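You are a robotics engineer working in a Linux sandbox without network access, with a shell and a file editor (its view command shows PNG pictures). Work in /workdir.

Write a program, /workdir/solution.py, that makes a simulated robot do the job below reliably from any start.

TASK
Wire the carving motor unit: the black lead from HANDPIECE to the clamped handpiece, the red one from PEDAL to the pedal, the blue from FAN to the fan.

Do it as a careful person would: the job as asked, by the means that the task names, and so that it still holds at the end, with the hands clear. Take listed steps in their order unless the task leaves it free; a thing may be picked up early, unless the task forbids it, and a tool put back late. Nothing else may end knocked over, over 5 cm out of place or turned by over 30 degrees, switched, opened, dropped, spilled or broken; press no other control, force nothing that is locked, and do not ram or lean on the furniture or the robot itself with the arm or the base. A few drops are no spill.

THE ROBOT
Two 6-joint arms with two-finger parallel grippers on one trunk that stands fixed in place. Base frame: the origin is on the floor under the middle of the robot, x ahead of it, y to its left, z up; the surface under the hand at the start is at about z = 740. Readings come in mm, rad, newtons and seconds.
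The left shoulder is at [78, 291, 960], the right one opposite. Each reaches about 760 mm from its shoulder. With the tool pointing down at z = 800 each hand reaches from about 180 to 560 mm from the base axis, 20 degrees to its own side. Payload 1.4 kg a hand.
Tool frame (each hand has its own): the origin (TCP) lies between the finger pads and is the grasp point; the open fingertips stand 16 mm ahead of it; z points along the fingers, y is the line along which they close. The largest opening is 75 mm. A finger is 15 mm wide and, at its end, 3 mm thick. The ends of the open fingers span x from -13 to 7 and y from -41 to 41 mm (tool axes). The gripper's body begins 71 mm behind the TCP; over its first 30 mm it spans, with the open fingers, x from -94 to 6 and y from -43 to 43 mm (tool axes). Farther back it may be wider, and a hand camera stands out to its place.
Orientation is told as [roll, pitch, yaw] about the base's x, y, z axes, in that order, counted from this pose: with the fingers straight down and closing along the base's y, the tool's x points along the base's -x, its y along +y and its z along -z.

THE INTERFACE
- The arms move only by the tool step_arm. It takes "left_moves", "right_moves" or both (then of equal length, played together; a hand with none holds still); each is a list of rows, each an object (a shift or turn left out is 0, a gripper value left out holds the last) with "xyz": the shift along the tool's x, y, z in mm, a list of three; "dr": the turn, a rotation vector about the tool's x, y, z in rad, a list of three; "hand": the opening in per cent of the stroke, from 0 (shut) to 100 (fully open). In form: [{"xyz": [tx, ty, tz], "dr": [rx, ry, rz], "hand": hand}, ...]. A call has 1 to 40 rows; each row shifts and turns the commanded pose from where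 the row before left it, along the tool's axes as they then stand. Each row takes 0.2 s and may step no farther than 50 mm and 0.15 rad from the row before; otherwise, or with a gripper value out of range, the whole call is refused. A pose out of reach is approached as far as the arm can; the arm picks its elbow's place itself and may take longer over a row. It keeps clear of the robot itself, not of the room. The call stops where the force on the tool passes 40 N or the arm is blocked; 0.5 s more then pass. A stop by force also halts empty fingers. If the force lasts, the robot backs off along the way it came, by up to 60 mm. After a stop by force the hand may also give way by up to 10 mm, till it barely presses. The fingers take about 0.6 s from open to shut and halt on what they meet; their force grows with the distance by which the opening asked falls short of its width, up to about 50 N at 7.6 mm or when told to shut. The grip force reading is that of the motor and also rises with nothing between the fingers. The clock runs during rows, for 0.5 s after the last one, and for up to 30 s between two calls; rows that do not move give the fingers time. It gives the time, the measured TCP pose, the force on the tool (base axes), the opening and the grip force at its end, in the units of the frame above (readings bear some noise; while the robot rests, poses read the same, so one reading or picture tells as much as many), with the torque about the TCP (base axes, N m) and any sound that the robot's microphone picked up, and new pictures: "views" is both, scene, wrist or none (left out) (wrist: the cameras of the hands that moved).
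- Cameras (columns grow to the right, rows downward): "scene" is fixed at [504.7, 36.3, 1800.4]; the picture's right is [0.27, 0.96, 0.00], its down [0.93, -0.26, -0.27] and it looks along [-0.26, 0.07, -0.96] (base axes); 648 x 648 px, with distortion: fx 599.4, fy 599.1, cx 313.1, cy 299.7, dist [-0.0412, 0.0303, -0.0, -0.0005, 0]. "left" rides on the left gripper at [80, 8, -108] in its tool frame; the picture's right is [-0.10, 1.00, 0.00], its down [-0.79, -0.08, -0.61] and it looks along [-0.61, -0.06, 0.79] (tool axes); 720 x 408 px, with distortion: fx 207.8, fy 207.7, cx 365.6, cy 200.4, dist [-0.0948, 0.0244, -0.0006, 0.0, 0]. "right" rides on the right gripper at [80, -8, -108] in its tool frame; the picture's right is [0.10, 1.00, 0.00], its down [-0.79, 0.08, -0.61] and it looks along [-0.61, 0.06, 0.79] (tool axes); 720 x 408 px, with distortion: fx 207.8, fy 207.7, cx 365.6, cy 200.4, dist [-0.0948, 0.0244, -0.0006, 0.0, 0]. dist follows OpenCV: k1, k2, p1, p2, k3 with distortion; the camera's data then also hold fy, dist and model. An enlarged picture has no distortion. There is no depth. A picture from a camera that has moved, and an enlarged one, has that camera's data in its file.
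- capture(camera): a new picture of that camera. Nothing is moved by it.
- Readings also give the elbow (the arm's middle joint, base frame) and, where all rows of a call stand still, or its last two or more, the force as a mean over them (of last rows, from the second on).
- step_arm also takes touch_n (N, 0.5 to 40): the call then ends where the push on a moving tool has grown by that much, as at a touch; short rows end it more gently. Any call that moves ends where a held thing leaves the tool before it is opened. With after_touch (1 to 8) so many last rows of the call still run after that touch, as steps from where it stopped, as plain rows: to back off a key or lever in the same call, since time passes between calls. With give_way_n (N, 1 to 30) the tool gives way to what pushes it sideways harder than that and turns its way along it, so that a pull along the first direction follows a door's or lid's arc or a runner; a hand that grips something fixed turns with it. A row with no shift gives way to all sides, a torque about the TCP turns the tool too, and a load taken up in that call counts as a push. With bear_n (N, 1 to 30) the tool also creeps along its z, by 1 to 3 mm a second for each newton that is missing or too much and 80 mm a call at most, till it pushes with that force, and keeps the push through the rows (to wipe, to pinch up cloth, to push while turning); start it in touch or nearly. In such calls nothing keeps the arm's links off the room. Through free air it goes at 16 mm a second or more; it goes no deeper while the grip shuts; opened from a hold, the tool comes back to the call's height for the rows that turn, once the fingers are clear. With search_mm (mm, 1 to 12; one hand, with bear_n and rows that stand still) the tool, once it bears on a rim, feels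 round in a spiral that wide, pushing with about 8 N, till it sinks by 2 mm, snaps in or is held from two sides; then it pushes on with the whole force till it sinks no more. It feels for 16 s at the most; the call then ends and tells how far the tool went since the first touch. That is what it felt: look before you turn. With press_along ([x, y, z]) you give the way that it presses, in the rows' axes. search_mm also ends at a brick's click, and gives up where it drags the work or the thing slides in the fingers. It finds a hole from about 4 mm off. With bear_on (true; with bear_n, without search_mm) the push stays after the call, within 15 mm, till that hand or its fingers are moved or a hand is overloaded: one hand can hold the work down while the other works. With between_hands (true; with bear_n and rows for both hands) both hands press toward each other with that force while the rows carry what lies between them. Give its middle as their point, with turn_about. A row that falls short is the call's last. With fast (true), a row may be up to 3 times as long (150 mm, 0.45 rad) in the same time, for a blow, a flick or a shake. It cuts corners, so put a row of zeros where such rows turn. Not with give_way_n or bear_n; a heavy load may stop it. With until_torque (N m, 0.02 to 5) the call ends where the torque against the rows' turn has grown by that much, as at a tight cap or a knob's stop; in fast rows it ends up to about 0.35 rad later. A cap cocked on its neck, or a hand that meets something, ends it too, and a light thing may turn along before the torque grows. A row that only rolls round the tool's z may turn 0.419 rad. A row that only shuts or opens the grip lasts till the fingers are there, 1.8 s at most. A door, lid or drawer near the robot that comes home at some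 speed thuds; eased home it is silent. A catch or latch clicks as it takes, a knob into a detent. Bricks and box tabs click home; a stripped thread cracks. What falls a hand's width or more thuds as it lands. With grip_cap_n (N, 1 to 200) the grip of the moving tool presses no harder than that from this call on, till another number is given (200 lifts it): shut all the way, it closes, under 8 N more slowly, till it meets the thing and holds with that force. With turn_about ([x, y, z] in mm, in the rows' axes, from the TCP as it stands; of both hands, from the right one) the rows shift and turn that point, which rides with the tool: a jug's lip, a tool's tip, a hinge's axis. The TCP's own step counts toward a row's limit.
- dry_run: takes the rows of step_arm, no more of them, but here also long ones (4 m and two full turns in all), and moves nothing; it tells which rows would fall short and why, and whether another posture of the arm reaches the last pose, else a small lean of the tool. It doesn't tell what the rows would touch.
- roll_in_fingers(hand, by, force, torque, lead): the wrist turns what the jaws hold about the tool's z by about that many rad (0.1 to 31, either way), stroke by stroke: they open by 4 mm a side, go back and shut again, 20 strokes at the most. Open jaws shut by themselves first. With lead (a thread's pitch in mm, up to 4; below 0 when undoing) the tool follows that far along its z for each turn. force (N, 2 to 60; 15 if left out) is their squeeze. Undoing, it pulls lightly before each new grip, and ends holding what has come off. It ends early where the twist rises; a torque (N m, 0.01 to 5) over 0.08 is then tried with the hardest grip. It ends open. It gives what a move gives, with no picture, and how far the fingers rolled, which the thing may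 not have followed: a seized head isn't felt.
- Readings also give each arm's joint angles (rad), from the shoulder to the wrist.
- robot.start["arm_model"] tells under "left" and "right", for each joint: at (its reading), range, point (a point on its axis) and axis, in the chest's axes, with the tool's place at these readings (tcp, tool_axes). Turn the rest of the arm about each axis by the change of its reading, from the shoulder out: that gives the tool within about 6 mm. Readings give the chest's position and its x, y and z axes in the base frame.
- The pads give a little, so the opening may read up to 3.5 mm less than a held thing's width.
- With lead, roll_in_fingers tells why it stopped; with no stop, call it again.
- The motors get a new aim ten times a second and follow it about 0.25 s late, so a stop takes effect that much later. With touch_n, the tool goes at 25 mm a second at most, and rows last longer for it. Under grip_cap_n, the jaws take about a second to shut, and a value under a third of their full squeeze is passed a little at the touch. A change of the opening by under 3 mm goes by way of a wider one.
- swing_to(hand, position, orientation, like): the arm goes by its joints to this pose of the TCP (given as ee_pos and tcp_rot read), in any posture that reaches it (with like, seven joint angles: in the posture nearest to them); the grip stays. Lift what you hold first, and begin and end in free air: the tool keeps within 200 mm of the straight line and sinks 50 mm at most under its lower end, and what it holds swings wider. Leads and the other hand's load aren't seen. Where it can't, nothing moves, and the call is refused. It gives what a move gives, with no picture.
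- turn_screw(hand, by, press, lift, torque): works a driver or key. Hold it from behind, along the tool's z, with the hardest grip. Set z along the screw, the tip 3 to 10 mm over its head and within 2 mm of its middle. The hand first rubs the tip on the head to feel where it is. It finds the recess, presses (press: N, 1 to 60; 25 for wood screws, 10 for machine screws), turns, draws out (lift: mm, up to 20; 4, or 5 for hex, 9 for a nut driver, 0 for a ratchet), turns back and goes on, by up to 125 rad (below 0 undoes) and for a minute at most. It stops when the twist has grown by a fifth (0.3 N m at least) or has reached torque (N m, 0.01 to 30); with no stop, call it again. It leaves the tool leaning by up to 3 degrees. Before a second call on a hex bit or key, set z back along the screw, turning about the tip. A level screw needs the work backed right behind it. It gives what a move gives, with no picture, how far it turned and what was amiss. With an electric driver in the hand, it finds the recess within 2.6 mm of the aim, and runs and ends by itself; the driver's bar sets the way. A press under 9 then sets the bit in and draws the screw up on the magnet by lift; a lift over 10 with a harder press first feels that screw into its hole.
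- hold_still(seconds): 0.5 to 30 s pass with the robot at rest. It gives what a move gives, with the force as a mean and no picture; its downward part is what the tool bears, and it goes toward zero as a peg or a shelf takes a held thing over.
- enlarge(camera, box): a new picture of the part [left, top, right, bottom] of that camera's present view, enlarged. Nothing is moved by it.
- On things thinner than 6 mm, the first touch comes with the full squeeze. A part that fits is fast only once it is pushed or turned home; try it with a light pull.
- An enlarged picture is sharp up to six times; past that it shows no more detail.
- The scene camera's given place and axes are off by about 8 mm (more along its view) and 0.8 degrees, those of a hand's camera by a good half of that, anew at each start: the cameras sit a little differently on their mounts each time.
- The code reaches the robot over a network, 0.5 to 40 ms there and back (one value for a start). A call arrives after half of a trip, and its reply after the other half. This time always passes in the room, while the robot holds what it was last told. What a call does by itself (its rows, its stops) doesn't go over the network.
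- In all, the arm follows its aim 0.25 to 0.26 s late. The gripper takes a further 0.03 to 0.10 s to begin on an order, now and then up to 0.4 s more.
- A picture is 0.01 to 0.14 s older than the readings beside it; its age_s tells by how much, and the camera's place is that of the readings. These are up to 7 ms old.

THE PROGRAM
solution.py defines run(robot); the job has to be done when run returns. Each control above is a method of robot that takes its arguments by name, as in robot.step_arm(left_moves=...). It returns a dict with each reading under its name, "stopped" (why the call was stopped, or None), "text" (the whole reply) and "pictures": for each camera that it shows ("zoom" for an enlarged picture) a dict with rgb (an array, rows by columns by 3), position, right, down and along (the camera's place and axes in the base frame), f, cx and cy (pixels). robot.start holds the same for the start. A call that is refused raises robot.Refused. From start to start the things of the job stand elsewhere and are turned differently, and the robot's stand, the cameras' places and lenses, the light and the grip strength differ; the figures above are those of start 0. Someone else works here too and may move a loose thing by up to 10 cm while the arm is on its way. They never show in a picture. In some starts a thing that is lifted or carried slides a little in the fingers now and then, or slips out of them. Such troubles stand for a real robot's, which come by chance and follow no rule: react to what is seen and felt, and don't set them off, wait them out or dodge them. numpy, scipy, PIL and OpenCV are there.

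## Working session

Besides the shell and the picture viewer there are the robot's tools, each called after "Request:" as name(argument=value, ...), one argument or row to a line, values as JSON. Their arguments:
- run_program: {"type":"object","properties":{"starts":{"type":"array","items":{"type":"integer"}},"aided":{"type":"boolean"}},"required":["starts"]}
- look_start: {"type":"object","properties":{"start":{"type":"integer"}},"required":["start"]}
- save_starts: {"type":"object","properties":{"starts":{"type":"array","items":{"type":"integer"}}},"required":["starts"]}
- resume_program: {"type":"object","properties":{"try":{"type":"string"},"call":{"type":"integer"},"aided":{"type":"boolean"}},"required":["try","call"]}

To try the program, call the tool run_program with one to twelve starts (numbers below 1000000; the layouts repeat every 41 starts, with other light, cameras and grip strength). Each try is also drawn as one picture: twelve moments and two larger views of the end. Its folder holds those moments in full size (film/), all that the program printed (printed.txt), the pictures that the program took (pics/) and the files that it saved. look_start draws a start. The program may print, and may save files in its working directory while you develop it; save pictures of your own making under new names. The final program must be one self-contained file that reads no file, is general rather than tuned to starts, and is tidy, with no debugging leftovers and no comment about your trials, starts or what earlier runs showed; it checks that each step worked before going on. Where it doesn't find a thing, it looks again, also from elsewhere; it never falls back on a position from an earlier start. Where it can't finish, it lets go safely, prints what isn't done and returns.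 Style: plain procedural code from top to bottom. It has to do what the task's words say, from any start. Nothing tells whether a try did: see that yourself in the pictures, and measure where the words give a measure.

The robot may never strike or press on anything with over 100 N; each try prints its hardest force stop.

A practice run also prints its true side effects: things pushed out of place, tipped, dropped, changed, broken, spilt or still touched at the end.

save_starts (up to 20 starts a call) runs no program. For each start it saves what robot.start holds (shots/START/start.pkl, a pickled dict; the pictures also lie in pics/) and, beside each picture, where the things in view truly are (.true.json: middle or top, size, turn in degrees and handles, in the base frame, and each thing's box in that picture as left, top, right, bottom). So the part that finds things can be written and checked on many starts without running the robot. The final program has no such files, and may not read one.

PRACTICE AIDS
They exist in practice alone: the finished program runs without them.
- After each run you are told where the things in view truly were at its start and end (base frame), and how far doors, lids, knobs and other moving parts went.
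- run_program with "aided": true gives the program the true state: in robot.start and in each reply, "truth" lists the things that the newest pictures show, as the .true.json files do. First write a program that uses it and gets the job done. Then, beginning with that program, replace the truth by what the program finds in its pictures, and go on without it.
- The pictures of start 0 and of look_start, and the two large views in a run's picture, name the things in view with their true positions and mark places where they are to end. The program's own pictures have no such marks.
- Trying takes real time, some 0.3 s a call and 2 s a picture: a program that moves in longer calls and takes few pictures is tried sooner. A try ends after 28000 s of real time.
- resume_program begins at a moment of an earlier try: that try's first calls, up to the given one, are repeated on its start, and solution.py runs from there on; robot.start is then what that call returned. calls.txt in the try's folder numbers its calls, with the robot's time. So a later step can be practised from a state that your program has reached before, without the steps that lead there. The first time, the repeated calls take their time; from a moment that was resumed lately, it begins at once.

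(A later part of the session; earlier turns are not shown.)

```bash
cd /workdir && cp -r src src_047; sh build.sh final && awk 'length>120' solution.py; python -c "import solution" && wc solution.py && cp solution.py solution_047.py; grep -n stopped runs/047_start58/trace.txt | head -20; cat build.sh
```

```text
 1493  9150 71665 solution.py
83:   #194 376.9 ['stopped in row 3 (right hand): the arm was blocked; the commanded pose is now the measured one']
84:   #195 378.9 ['stopped in row 5 (right hand): the arm was blocked; the commanded pose is now the measured one']
85:   #196 381.1 ['heard: snap', 'stopped in row 6 (right hand): the arm was blocked; the commanded pose is now the measured one']
86:   #199 385.6 ['stopped in row 5 (right hand): the arm was blocked; the commanded pose is now the measured one']
205:   #492 840.5 ['stopped in row 4 (left hand): the arm was blocked; the commanded pose is now the measured one']
210:   #512 866.1 ['stopped in row 3 (left hand): the force on the tool passed its limit at 43 N (the readings are from after the stop); the commanded pose is now the measured one']
215:   #533 893.5 ['stopped in row 4 (left hand): the arm was blocked; the commanded pose is now the measured one']
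236:   #572 946.3 ['heard: snap', 'stopped in row 3 (left hand): the arm was blocked; the commanded pose is now the measured one']
237:   #575 950.8 ['stopped in row 5 (left hand): the arm was blocked; the commanded pose is now the measured one']
cd /workdir; cat src/[a-w]_*.py src/y_setup.py src/z_main.py > solution.py
if [ "$1" != final ]; then cat src/dev.py >> solution.py; else python - <<'P'
s=open('/workdir/solution.py').read().rstrip()+'\n'; open('/workdir/solution.py','w').write(s)
P
fi
```

```bash
cd /workdir && cat src/a_base.py src/z_main.py src/y_setup.py
```

```text
"""Wire the carving motor unit: black to the handpiece, red to the pedal, blue to the fan.

The arms first calibrate themselves on the room's straight edges, their own fingertips and the
sockets.  Then, lead by lead: grip one plug, hoist the lead clear of the others and lay its far
plug before the socket it is meant for.  Each plug is gripped with the hand leaning back (after
laying it elsewhere if need be), aimed by the hand's camera, pressed in until it snaps and tried
with a light pull.  The bench is looked over before each plug and after the last.
Lengths are in mm.  The bench frame has x toward the devices and z up.
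"""
import itertools

import cv2
import numpy as np
from scipy import ndimage
from scipy.optimize import least_squares
from scipy.spatial import cKDTree
from scipy.spatial.transform import Rotation

SIDE = {"left": 1, "right": -1}
OTHER = {"left": "right", "right": "left"}
X, Y, Z = np.eye(3)
BENCH = 740.0

# The job, and the measures of its things.
LEADS = {"black": ("HANDPIECE", "handpiece"), "red": ("PEDAL", "pedal"), "blue": ("FAN", "fan")}
ORDER = [name for pair in LEADS.values() for name in pair]
SOCKET_HEIGHT = {"HANDPIECE": 41.0, "PEDAL": 41.0, "FAN": 41.0, "handpiece": 46.0, "pedal": 25.0, "fan": 32.5}
PLUG_HALF = np.array([15.0, 7.5, 7.5])
PIN = 10.0
LEAD_REACH = 370.0
LEAD_HANG = 475.0

# The robot.
JOINTS = [0, 1, 3, 4, 5, 6]
FINGERS_DOWN = np.diag([-1.0, 1.0, -1.0])
STROKE = 75.0
OPEN = 28.0
TIP_X, TIP_Z = 7.0, 16.0
GRIP_HEIGHT = 5.5
CUT_OFF = 243
SHOULDER_SLAB = ([-200, -420, 600], [163, 420, 850])
FRICTION_LAG = np.array([0.008, 0.015, 0.014, 0.013, 0.011, 0.011])
STIFFNESS = 1000 * np.array([80, 80, 80, 13, 10, 10])
# Expected size of an arm's errors: joint zeros, camera place, camera turn, base turn, base place.
ERROR_SPREAD = np.r_[np.radians([1.5, 1.5, 1.5, 4, 4, 4]), [3] * 3, np.radians([0.4] * 3 + [1] * 3), [5] * 3]

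# The way of working.
NOSE_UP = 2.0
STEEPEST = 57.0
CARRY = BENCH + 140
RETREAT = np.array([-15.0, 0.0, 60.0])
VIEW_SHIFTS = [(0, 0, 0), (-20, 60, 0), (15, -60, 15)]
SIGHTING_PLACES = [(-20, 27, 32), (-20, -27, 32), (-35, 40, 55), (-35, -40, 55)]
# Where to aim, outward of a socket and above it, try by try; each hand first allows for how it yields to the side.
AIMS = [(0, 1), (2, 3), (-3, 1), (0, 6), (0, -2.5), (4, 0)]
YIELD = {"left": 2.0, "right": 0.5}
# Forces (N) that press a plug home, each with how far the hand rocks (degrees).
PRESSES = [(4, 0), (8, 0), (12, 0), (15, 0), (15, 5), (17, 10), (19, 5), (19, -4)]
# Depths and forces that pull a seated plug out, and those that only try whether it holds.
PULLS = [(-50, 0), (-25, -11), (-15, -16), (-15, -21)]
TUG = [(-24, 0)]
SNAG = 16.0
ROUNDS = 45

# All that the program has learnt so far; prepare() lists it.
state = {}


# ---------------------------------------------------------------- kinematics

def turn(vector):
    return Rotation.from_rotvec(vector).as_matrix()


def turn_vector(matrix):
    return Rotation.from_matrix(matrix).as_rotvec()


def unit(vector):
    return vector / np.linalg.norm(vector, axis=-1, keepdims=True)


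def heading(yaw):
    return np.array([np.cos(np.radians(yaw)), np.sin(np.radians(yaw)), 0.0])


def bearing(vector):
    return np.degrees(np.arctan2(vector[..., 1], vector[..., 0]))


def attitude(lean, yaw=0.0, roll=0.0):
    """Tool axes with the fingers raised by lean toward the heading yaw, rolled about it (degrees)."""
    angles = np.stack(np.broadcast_arrays(-lean, roll, yaw), -1)
    return Rotation.from_euler("yxz", angles, degrees=True).as_matrix() @ FINGERS_DOWN


def chain(hand, angles, errors=None):
    """TCP, tool axes, joint points and joint axes for rows of joint readings."""
    model = state["model"][hand]
    errors = state["errors"][hand] if errors is None else errors
    angles = np.atleast_2d(angles) + errors[:6] - model["at"]
    base = turn(errors[12:15])
    axes = np.tile(base, (len(angles), 1, 1))
    shift = np.tile(model["point"][0] - base @ model["point"][0] + errors[15:18], (len(angles), 1))
    points, directions = [], []
    for point, direction, angle in zip(model["point"], model["axis"], angles.T[:, :, None, None]):
        points.append(axes @ point + shift)
        directions.append(axes @ direction)
        cross = np.cross(np.eye(3), direction)
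        axes = axes @ (np.eye(3) + np.sin(angle) * cross + (1 - np.cos(angle)) * (cross @ cross))
        shift = points[-1] - axes @ point
    return axes @ model["tcp"] + shift, axes @ model["tool"], np.stack(points, 1), np.stack(directions, 1)


def jacobian(tcp, points, directions):
    return np.concatenate([np.cross(directions, tcp[:, None] - points), directions], 2).transpose(0, 2, 1)


def postures(hand, places, attitudes):
    """Joint readings nearest to the given tool poses, and whether each pose is reached."""
    model = state["model"][hand]
    places, attitudes = np.reshape(places, (-1, 3)), np.reshape(attitudes, (-1, 3, 3))
    low, high = (model["range"] + [0.06, -0.06]).T
    away = places - model["point"][0]
    angles = np.tile([0.0, 0.4, 2.0, 0.5, 1.57, 0.0], (len(places), 1))
    angles[:, 0] = np.arctan2(away[:, 1], away[:, 0]) * model["axis"][0][2]
    weight = np.r_[[0.01] * 3, [1.0] * 3]
    free = np.ones_like(angles)
    for _ in range(30):
        tcp, axes, points, directions = chain(hand, angles)
        miss = np.c_[places - tcp, turn_vector(attitudes @ axes.transpose(0, 2, 1))] * weight
        if np.abs(miss).max() < 1e-4:
            break
        slope = jacobian(tcp, points, directions) * weight[:, None]
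        pull = np.einsum("nij,ni->nj", slope, miss)
        free = ~((angles <= low) & (pull < 0) | (angles >= high) & (pull > 0))
        slope = slope * free[:, None]
        step = np.linalg.solve(slope.transpose(0, 2, 1) @ slope + 0.003 * np.eye(6), (pull * free)[..., None])[..., 0]
        angles = np.clip(angles + step / np.maximum(1, np.abs(step).max(1, keepdims=True) / 0.4), low, high)
    return angles, np.abs(miss).max(1) < 0.005


def tool_pose(hand):
    tcp, axes, _, _ = chain(hand, state["angles"][hand])
    return tcp[0], axes[0]


def read_pose(hand):
    place, angles = state["reply"][hand + "_ee_pos"], state["reply"][hand + "_tcp_rot"]
    return np.array(place), Rotation.from_euler("xyz", angles).as_matrix() @ FINGERS_DOWN


def mount(hand, errors=None):
    """Place and axes of the hand's camera in the tool frame."""
    errors = state["errors"][hand] if errors is None else errors
    place, axes = state["mount"][hand]
    return place + errors[6:9], turn(errors[9:12]) @ axes


def camera_poses(hand, angles, errors=None):
    tcp, axes, _, _ = chain(hand, angles, errors)
    place, camera = mount(hand, errors)
    return tcp + axes @ place, axes @ camera


def tip_depth(axes, gap):
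    """How far the lowest corner of the fingertips lies under the TCP."""
    return np.abs(axes[..., 2, :]) @ [TIP_X, gap / 2 + 2, TIP_Z]


# ---------------------------------------------------------------- clearance

def hand_spheres(gap):
    """Spheres (x, y, z, radius in the tool frame) that outline the fingers, gripper and camera."""
    spheres = []
    for side in (1, -1):
        rear = [(7, 3, 16), (7, 9, -8), (7, 22, -45), (7, 23, -62)]
        middle = [(-7, 3, 16), (-15, 9, -8), (-45, 22, -60)]
        for edge in (rear, middle, np.linspace((-13, 3, 16), (-94, 12, -55), 5)):
            for a, b in zip(edge, edge[1:]):
                spheres += [(x, side * (gap / 2 + y), z, 0) for x, y, z in np.linspace(a, b, 4)]
        spheres += [(x, side * 37, -77, 7) for x in np.linspace(2, -84, 6)]
    spheres += [(-42, 0, z, 33) for z in (-110, -135, -165)] + [(-74, 0, -100, 20), (-74, 0, -125, 20)]
    spheres += [(x, 0, -118, 12) for x in (10, 35, 60)] + [(93, y, -118, 16) for y in (-8, 8)]
    return np.array(spheres, float)


def clearance(hand, angles, gap, boxes):
    """For each posture, the least distance from the hand and wrist to the boxes (low, high)."""
    tcp, axes, points, directions = chain(hand, angles)
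    spheres = hand_spheres(gap)
    wrist = tcp + axes @ [-43.0, 0.0, -166.0]
    outward = directions[:, 4] * SIDE[hand]
    arm = [wrist + outward * 45, wrist + outward * 62, points[:, 3], points[:, 3] * 0.75 + points[:, 2] * 0.25]
    centres = np.concatenate([tcp[:, None] + spheres[:, :3] @ axes.transpose(0, 2, 1), np.stack(arm, 1)], 1)
    radii = np.r_[spheres[:, 3], 36, 34, 48, 42]
    least = np.full(len(tcp), 1000.0)
    for low, high in boxes:
        beyond = np.maximum(low - centres, centres - high)
        distance = np.linalg.norm(np.maximum(beyond, 0), axis=2) + np.minimum(beyond.max(2), 0)
        least = np.minimum(least, (distance - radii).min(1))
    return least


def device_boxes():
    """The devices with their trays, placed by their sockets."""
    sockets = state["sockets"]
    if len(sockets) < 6:
        return []
    middle = np.mean([sockets[pair[0]] for pair in LEADS.values()], axis=0)
    shapes = [(middle, 0, 125, -115, 115, 120), (middle, 35, 90, -80, -20, 136), (middle, -11, 125, -127, 127, 3),
              (sockets["fan"], -2, 110, -40, 110, 194), (sockets["fan"], -11, 110, -52, 122, 3),
              (sockets["pedal"], 0, 135, -45, 45, 50), (sockets["pedal"], -11, 135, -57, 57, 3),
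              (sockets["handpiece"], 45, 160, -20, 20, 66), (sockets["handpiece"], 22, 160, -40, 40, 12),
              (sockets["handpiece"], 13, 160, -50, 50, 3)]
    boxes = [([at[0] + near, at[1] + right, BENCH - 20], [at[0] + far, at[1] + left, BENCH + top])
             for at, near, far, right, left, top in shapes]
    return boxes + [(sockets["handpiece"] - [0, 14, 14], sockets["handpiece"] + [150, 14, 14])]


def obstacles():
    """What the hands keep clear of: the robot's shelf, the devices, and the plugs in them with their cable ends."""
    filled = [state["sockets"][name] for name in state["plugged"]]
    return ([SHOULDER_SLAB] + device_boxes() + [(at - [42, 9, 9], at + [0, 9, 9]) for at in filled]
            + [(at - [85, 6, 50], at + [0, 6, 0]) for at in filled])


# ---------------------------------------------------------------- motion

def note(reply):
    state["reply"] = reply
    state["sounds"] += str(reply.get("heard", ""))
    for hand in SIDE:
        state["angles"][hand] = np.array(reply[hand + "_joint angles"])[JOINTS]
    return reply


def finger_gap(hand):
    return state["reply"][hand + "_finger_gap"]


def step(hand, rows, **options):
    """One call of step_arm.  False if it ended early or fell short."""
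    reply = note(state["robot"].step_arm(**{hand + "_moves": rows}, **options))
    upset = SIDE if reply["stopped"] else [hand] if "out of reach" in reply["text"] else []
    for each in upset:
        state["aim"][each], state["aim_known"][each] = read_pose(each), False
        state["command"][each] = state["angles"][each]
    return not upset


def command(hand, path, gap=None, rest=2, **options):
    """Command the joint postures of the path, one row each, then let the arm settle."""
    rows = []
    place, axes = state["aim"][hand]
    for goal, goal_axes in zip(*chain(hand, path, np.zeros(18))[:2]):
        spin = turn_vector(axes.T @ goal_axes)
        parts = int(max(np.linalg.norm(goal - place) / 49, np.linalg.norm(spin) / 0.148)) + 1
        for _ in range(parts):
            rows.append({"xyz": (axes.T @ (goal - place) / parts).tolist(), "dr": (spin / parts).tolist()})
            axes = axes @ turn(spin / parts)
        place = goal
    if gap is not None:
        rows[0]["hand"] = 100 * gap / STROKE
    rows += [{}] * rest
    state["aim"][hand] = place, axes
    state["command"][hand] = path[-1]
    return all(step(hand, rows[first:first + 40], **options) for first in range(0, len(rows), 40))


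def follow(hand, path, **options):
    """Go through the postures, commanding each joint ahead by the lag that its friction causes."""
    lag = state["lag"][hand]
    drift, led = np.zeros(6), []
    for before, angles in zip(np.vstack([state["angles"][hand], path]), path):
        drift = np.clip(drift + (angles - before) / 0.005, -1, 1)
        led.append(angles + drift * np.where(drift > 0, lag[0], lag[1]))
    travelled = np.abs(path[-1] - state["angles"][hand])
    arrived = command(hand, np.array(led), **options)
    if arrived and tool_pose(hand)[0][2] > BENCH + 25:
        seen = np.clip((led[-1] - state["angles"][hand]) * drift, 0, 0.05)
        for way, moved in enumerate((drift == 1, drift == -1)):
            lag[way] += 0.25 * (seen - lag[way]) * (moved & (travelled > 0.03))
    return arrived


def line_path(hand, poses, pace):
    """Postures along straight lines through the poses, about pace apart and easing at the end."""
    places = np.array([tool_pose(hand)[0]] + [place for place, _ in poses])
    attitudes = np.array([tool_pose(hand)[1]] + [axes for _, axes in poses])
    spins = turn_vector(attitudes[1:] @ attitudes[:-1].transpose(0, 2, 1))
    lengths = np.maximum(np.linalg.norm(np.diff(places, axis=0), axis=1) / pace, np.linalg.norm(spins, axis=1) / 0.125)
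    marks = np.r_[0, np.cumsum(lengths + 1e-6)]
    left = np.r_[np.arange(0.75, marks[-1], 1.0)[::-1], min(0.2, marks[-1] / 2), 0]
    along = np.interp(marks[-1] - left, marks, np.arange(len(marks)))
    leg = np.minimum(along.astype(int), len(spins) - 1)
    share = (along - leg)[:, None]
    between = places[leg] * (1 - share) + places[leg + 1] * share
    return postures(hand, between, turn(spins[leg] * share) @ attitudes[leg])[0]


def move(hand, place, axes, pace=20, **options):
    return follow(hand, line_path(hand, [(place, axes)], pace), **options)


def travel(hand, place, axes, floor=BENCH + 90, pace=40, gap=None, **options):
    """Go to a pose by the lowest clear way that crosses the bench no lower than floor."""
    start, start_axes = tool_pose(hand)
    if np.linalg.norm(place - start) < 8 and np.linalg.norm(turn_vector(axes @ start_axes.T)) < 0.05 and gap is None:
        return True
    width = max(finger_gap(hand), gap or 0)
    halfway = chain(hand, (state["angles"][hand] + postures(hand, place, axes)[0]) / 2)[1][0]
    best = None
    for rise, back in itertools.product((0, 30, 70, 120), (0, 40, -40, 90)):
        over = [np.r_[end[:2], max(end[2], floor + rise)] for end in (start, place)]
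        poses = [(over[0], start_axes), (over[0] - back * X, start_axes), (over[1] - back * X, axes), (over[1], axes)]
        if np.linalg.norm(turn_vector(halfway @ start_axes.T)) > 1:
            # A wide turn goes the way round that the wrist allows, which may be the longer one.
            poses.insert(2, (np.mean(over, axis=0) - back * X, halfway))
        path = line_path(hand, poses + [(place, axes)], pace)
        room = clearance(hand, np.vstack([state["angles"][hand], (path[1:] + path[:-1]) / 2, path]), width, obstacles())
        spare = room.min() - min(15, room[0] - 1, room[-1] - 1)
        if best is None or spare > best[0]:
            best = spare, path
        if spare >= 0:
            break
    arrived = follow(hand, best[1], gap=gap, **options)
    if not state["aim_known"][hand] and clearance(hand, state["angles"][hand], width, obstacles())[0] > 25:
        renew_aim(hand)
    return arrived


def carry(hand, place, axes, pace):
    """Take a plug to a pose, the higher the farther it goes, so that its cable doesn't shove the other plug."""
    distance = np.linalg.norm((place - tool_pose(hand)[0])[:2])
    travel(hand, place, axes, floor=min(CARRY, BENCH + 30 + 0.55 * distance), pace=pace)


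def tip_height(hand):
    tcp, axes = tool_pose(hand)
    return tcp[2] - tip_depth(axes, 2 * PLUG_HALF[1]) - BENCH


def touch_down(hand, place, axes):
    """Lower the hand by small steps, from just over place, till the fingertips rest lightly on something."""
    move(hand, place + 4 * Z, axes, pace=6)
    path, _ = postures(hand, place + np.outer(np.arange(4, -21, -3), Z), [axes] * 9)
    path += state["command"][hand] - path[0]
    for higher, lower in zip(path, path[1:]):
        before = tip_height(hand)
        if not command(hand, [lower], rest=1):
            return bool(state["reply"]["stopped"])
        if before - tip_height(hand) < 1.3:
            return command(hand, [higher], rest=0)
    return False


def renew_aim(hand):
    """Make the commanded pose known again by swinging to where the hand is."""
    reply, pose = state["reply"], read_pose(hand)
    try:
        note(state["robot"].swing_to(hand=hand, position=reply[hand + "_ee_pos"], orientation=reply[hand + "_tcp_rot"]))
    except state["robot"].Refused:
        return
    state["aim"][hand], state["aim_known"][hand] = pose, True


def set_gap(hand, gap):
    for _ in range(3):
        step(hand, [{"hand": 100 * gap / STROKE}, {}, {}])
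        if not state["reply"]["stopped"]:
            break
    return finger_gap(hand)


def park(hand):
    travel(hand, np.array([265.0, SIDE[hand] * 420, BENCH + 235]), attitude(5))


# ---------------------------------------------------------------- pictures

def to_pixels(picture, points):
    """Pixels of points given in the camera's axes."""
    depth = np.maximum(points[..., 2], 1e-3)
    x, y = points[..., 0] / depth, points[..., 1] / depth
    k1, k2, p1, p2, k3 = picture.get("dist", np.zeros(5))
    r2 = x * x + y * y
    gain = 1 + r2 * (k1 + r2 * (k2 + r2 * k3))
    x, y = x * gain + 2 * p1 * x * y + p2 * (r2 + 2 * x * x), y * gain + p1 * (r2 + 2 * y * y) + 2 * p2 * x * y
    return np.stack([x * picture["f"] + picture["cx"], y * picture.get("fy", picture["f"]) + picture["cy"]], -1)


def to_rays(picture, pixels):
    fx, fy = picture["f"], picture.get("fy", picture["f"])
    matrix = np.array([[fx, 0, picture["cx"]], [0, fy, picture["cy"]], [0, 0, 1]])
    flat = cv2.undistortPointsIter(np.array(pixels, float).reshape(-1, 1, 2), matrix, picture.get("dist"), None, None,
                                   (cv2.TERM_CRITERIA_COUNT, 40, 0))[:, 0]
    return unit(np.c_[flat, np.ones(len(flat))])


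def shoot(hand, points=None):
    """A picture from the hand's camera: the whole view, or enlarged on the given points."""
    if points is None:
        picture = state["robot"].capture(camera=hand)["pictures"][hand]
    else:
        lens = state["lens"][hand]
        size = np.array(lens["rgb"].shape[1::-1])
        place, axes = camera_poses(hand, state["angles"][hand])
        pixels = np.clip(to_pixels(lens, (np.asarray(points) - place[0]) @ axes[0]), 0, size)
        half = size * np.clip((np.ptp(pixels, axis=0) / size).max(), 1 / 6, 0.7) / 2
        middle = np.clip((pixels.min(0) + pixels.max(0)) / 2, half, size - half)
        box = [int(edge) for edge in np.r_[middle - half, middle + half]]
        picture = state["robot"].enlarge(camera=hand, box=box)["pictures"]["zoom"]
    return dict(picture, hand=hand, angles=state["angles"][hand])


def corners(middle, half):
    return middle + np.array(list(itertools.product((-1, 1), repeat=3))) * half


def viewpoint(picture):
    place, axes = camera_poses(picture["hand"], picture["angles"])
    return place[0], axes[0]


def grid(origin, down, rows, across, columns):
    return origin + np.asarray(rows)[:, None, None] * down + np.asarray(columns)[None, :, None] * across


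def sample(picture, points, camera=None):
    """The picture's colours at a grid of points, and which of the points it shows."""
    place, axes = camera or viewpoint(picture)
    pixels = np.clip(to_pixels(picture, (points - place) @ axes), -9, 9999).astype(np.float32)
    shown = ((pixels > 0) & (pixels < np.array(picture["rgb"].shape[1::-1]) - 1)).all(-1)
    colours = cv2.remap(picture["rgb"], pixels, None, cv2.INTER_LINEAR, borderMode=cv2.BORDER_REPLICATE)
    return colours.astype(np.float32), shown


def next_socket(assigned, tries):
    """The socket to fill next: of the first unfinished lead, the one whose plug is easier to take."""
    def difficulty(name):
        if name not in assigned:
            return 2500 + 300 * tries[name]
        plug = assigned[name]
        return (1500 * is_trapped(name, assigned) + 500 * (plan_plugging(plug, name) is None) + 250 * is_crowded(plug)
                + 300 * tries[name] + abs(plug["middle"][1] - state["sockets"][name][1]))

    for pair in LEADS.values():
        free = [name for name in pair if name not in state["plugged"]]
        if free:
            return min(free, key=difficulty)
    return None


def wire_up():
    """Plug the leads in, one after the other, looking the bench over before each step and after the last."""
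    tries, view = dict.fromkeys(ORDER, 0), 0
    for _ in range(ROUNDS):
        assigned = assign_plugs(map_bench(VIEW_SHIFTS[view % len(VIEW_SHIFTS)]))
        name = next_socket(assigned, tries)
        if name is None:
            return
        tries[name] += 1
        view = 0 if name in assigned else view + 1
        if view == 1:
            continue
        if tries[name] % 5 and not is_lost(name, assigned):
            clearing = plan_clearing(name, assigned, again=tries[name] % 2 == 0)
            if clearing:
                lay_anew(*clearing)
                continue
            held = take(name, assigned[name], lay_first=tries[name] % 5 == 3)
        else:
            # A plug that can't be had is laid anew, by hoisting the lead at its other end.
            name = partner(name)
            if name in state["plugged"]:
                held = pull_plug(name, PULLS)
            else:
                held = name in assigned and take(name, assigned[name])
        if held:
            connect(name, *held)


def make_fast():
    """If a plug was heard to pop and still stands in its socket, find it by light pulls and put it in anew."""
    if all_latched():
        return
    for name in list(state["plugged"]):
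        held = not all_latched() and pull_plug(name, TUG)
        if held:
            connect(name, *held)
    wire_up()


def get_bearings():
    """Calibrate the arms, and find the sockets and the bench; False if a socket can't be found."""
    for hand in SIDE:
        park(hand)
    for hand in SIDE:
        look_round(hand)
    if not any(survey_sockets(np.array(shift)) for shift in VIEW_SHIFTS):
        return False
    map_bench()
    for hand in SIDE:
        touch_bench(hand)
    return True


def withdraw():
    """Put down what is still held and take both hands clear, the lower one first."""
    for hand in sorted(SIDE, key=lambda hand: tool_pose(hand)[0][2]):
        if holds_plug(hand):
            travel(hand, under("HANDPIECE") + [-90, 0, 20], attitude(30), pace=15)
            let_go(hand, 60 * Z)
        park(hand)


def run(robot):
    prepare(robot)
    try:
        if get_bearings():
            wire_up()
            make_fast()
        else:
            print("The six sockets were not all found.")
    except robot.Refused as refusal:
        print("The robot refused a call:", refusal)
    withdraw()
    for name in ORDER:
        if name not in state["plugged"]:
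            print(f"Not done: the {colour_for(name)} lead is not in the socket {name}.")
    if not all_latched():
        print("Not done: a plug was heard to pop loose, and not to snap in again.")
# ---------------------------------------------------------------- the job

def prepare(robot):
    """Begin with each arm as its model tells, and nothing known of the bench."""
    start = robot.start
    state.clear()
    state.update(robot=robot, angles={}, sounds="", sockets={}, plugged={}, failed=[], laid=[], landings=[],
                 map={colour: np.zeros((0, 2)) for colour in LEADS})
    note(start)
    chest, chest_axes = np.array(start["chest position"]), np.array(start["chest axes"])
    for hand in SIDE:
        given = {key: np.array(value, float) for key, value in start["arm_model"][hand].items()}
        model = {"at": given["at"][JOINTS], "range": given["range"][JOINTS],
                 "point": chest + given["point"][JOINTS] @ chest_axes, "axis": unit(given["axis"][JOINTS] @ chest_axes),
                 "tcp": chest + given["tcp"] @ chest_axes,
                 "tool": turn(turn_vector((given["tool_axes"] @ chest_axes).T))}
        lens = start["pictures"][hand]
        tcp, axes = read_pose(hand)
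        camera = turn(turn_vector(axes.T @ np.array([lens["right"], lens["down"], lens["along"]]).T))
        own = dict(model=model, lens=lens, mount=((lens["position"] - tcp) @ axes, camera), errors=np.zeros(18),
                   aim=(tcp, axes), aim_known=True, command=state["angles"][hand], lag=np.tile(FRICTION_LAG, (2, 1)),
                   edges=[], tips=[], sightings=[], touches=[])
        for key, value in own.items():
            state.setdefault(key, {})[hand] = value
```

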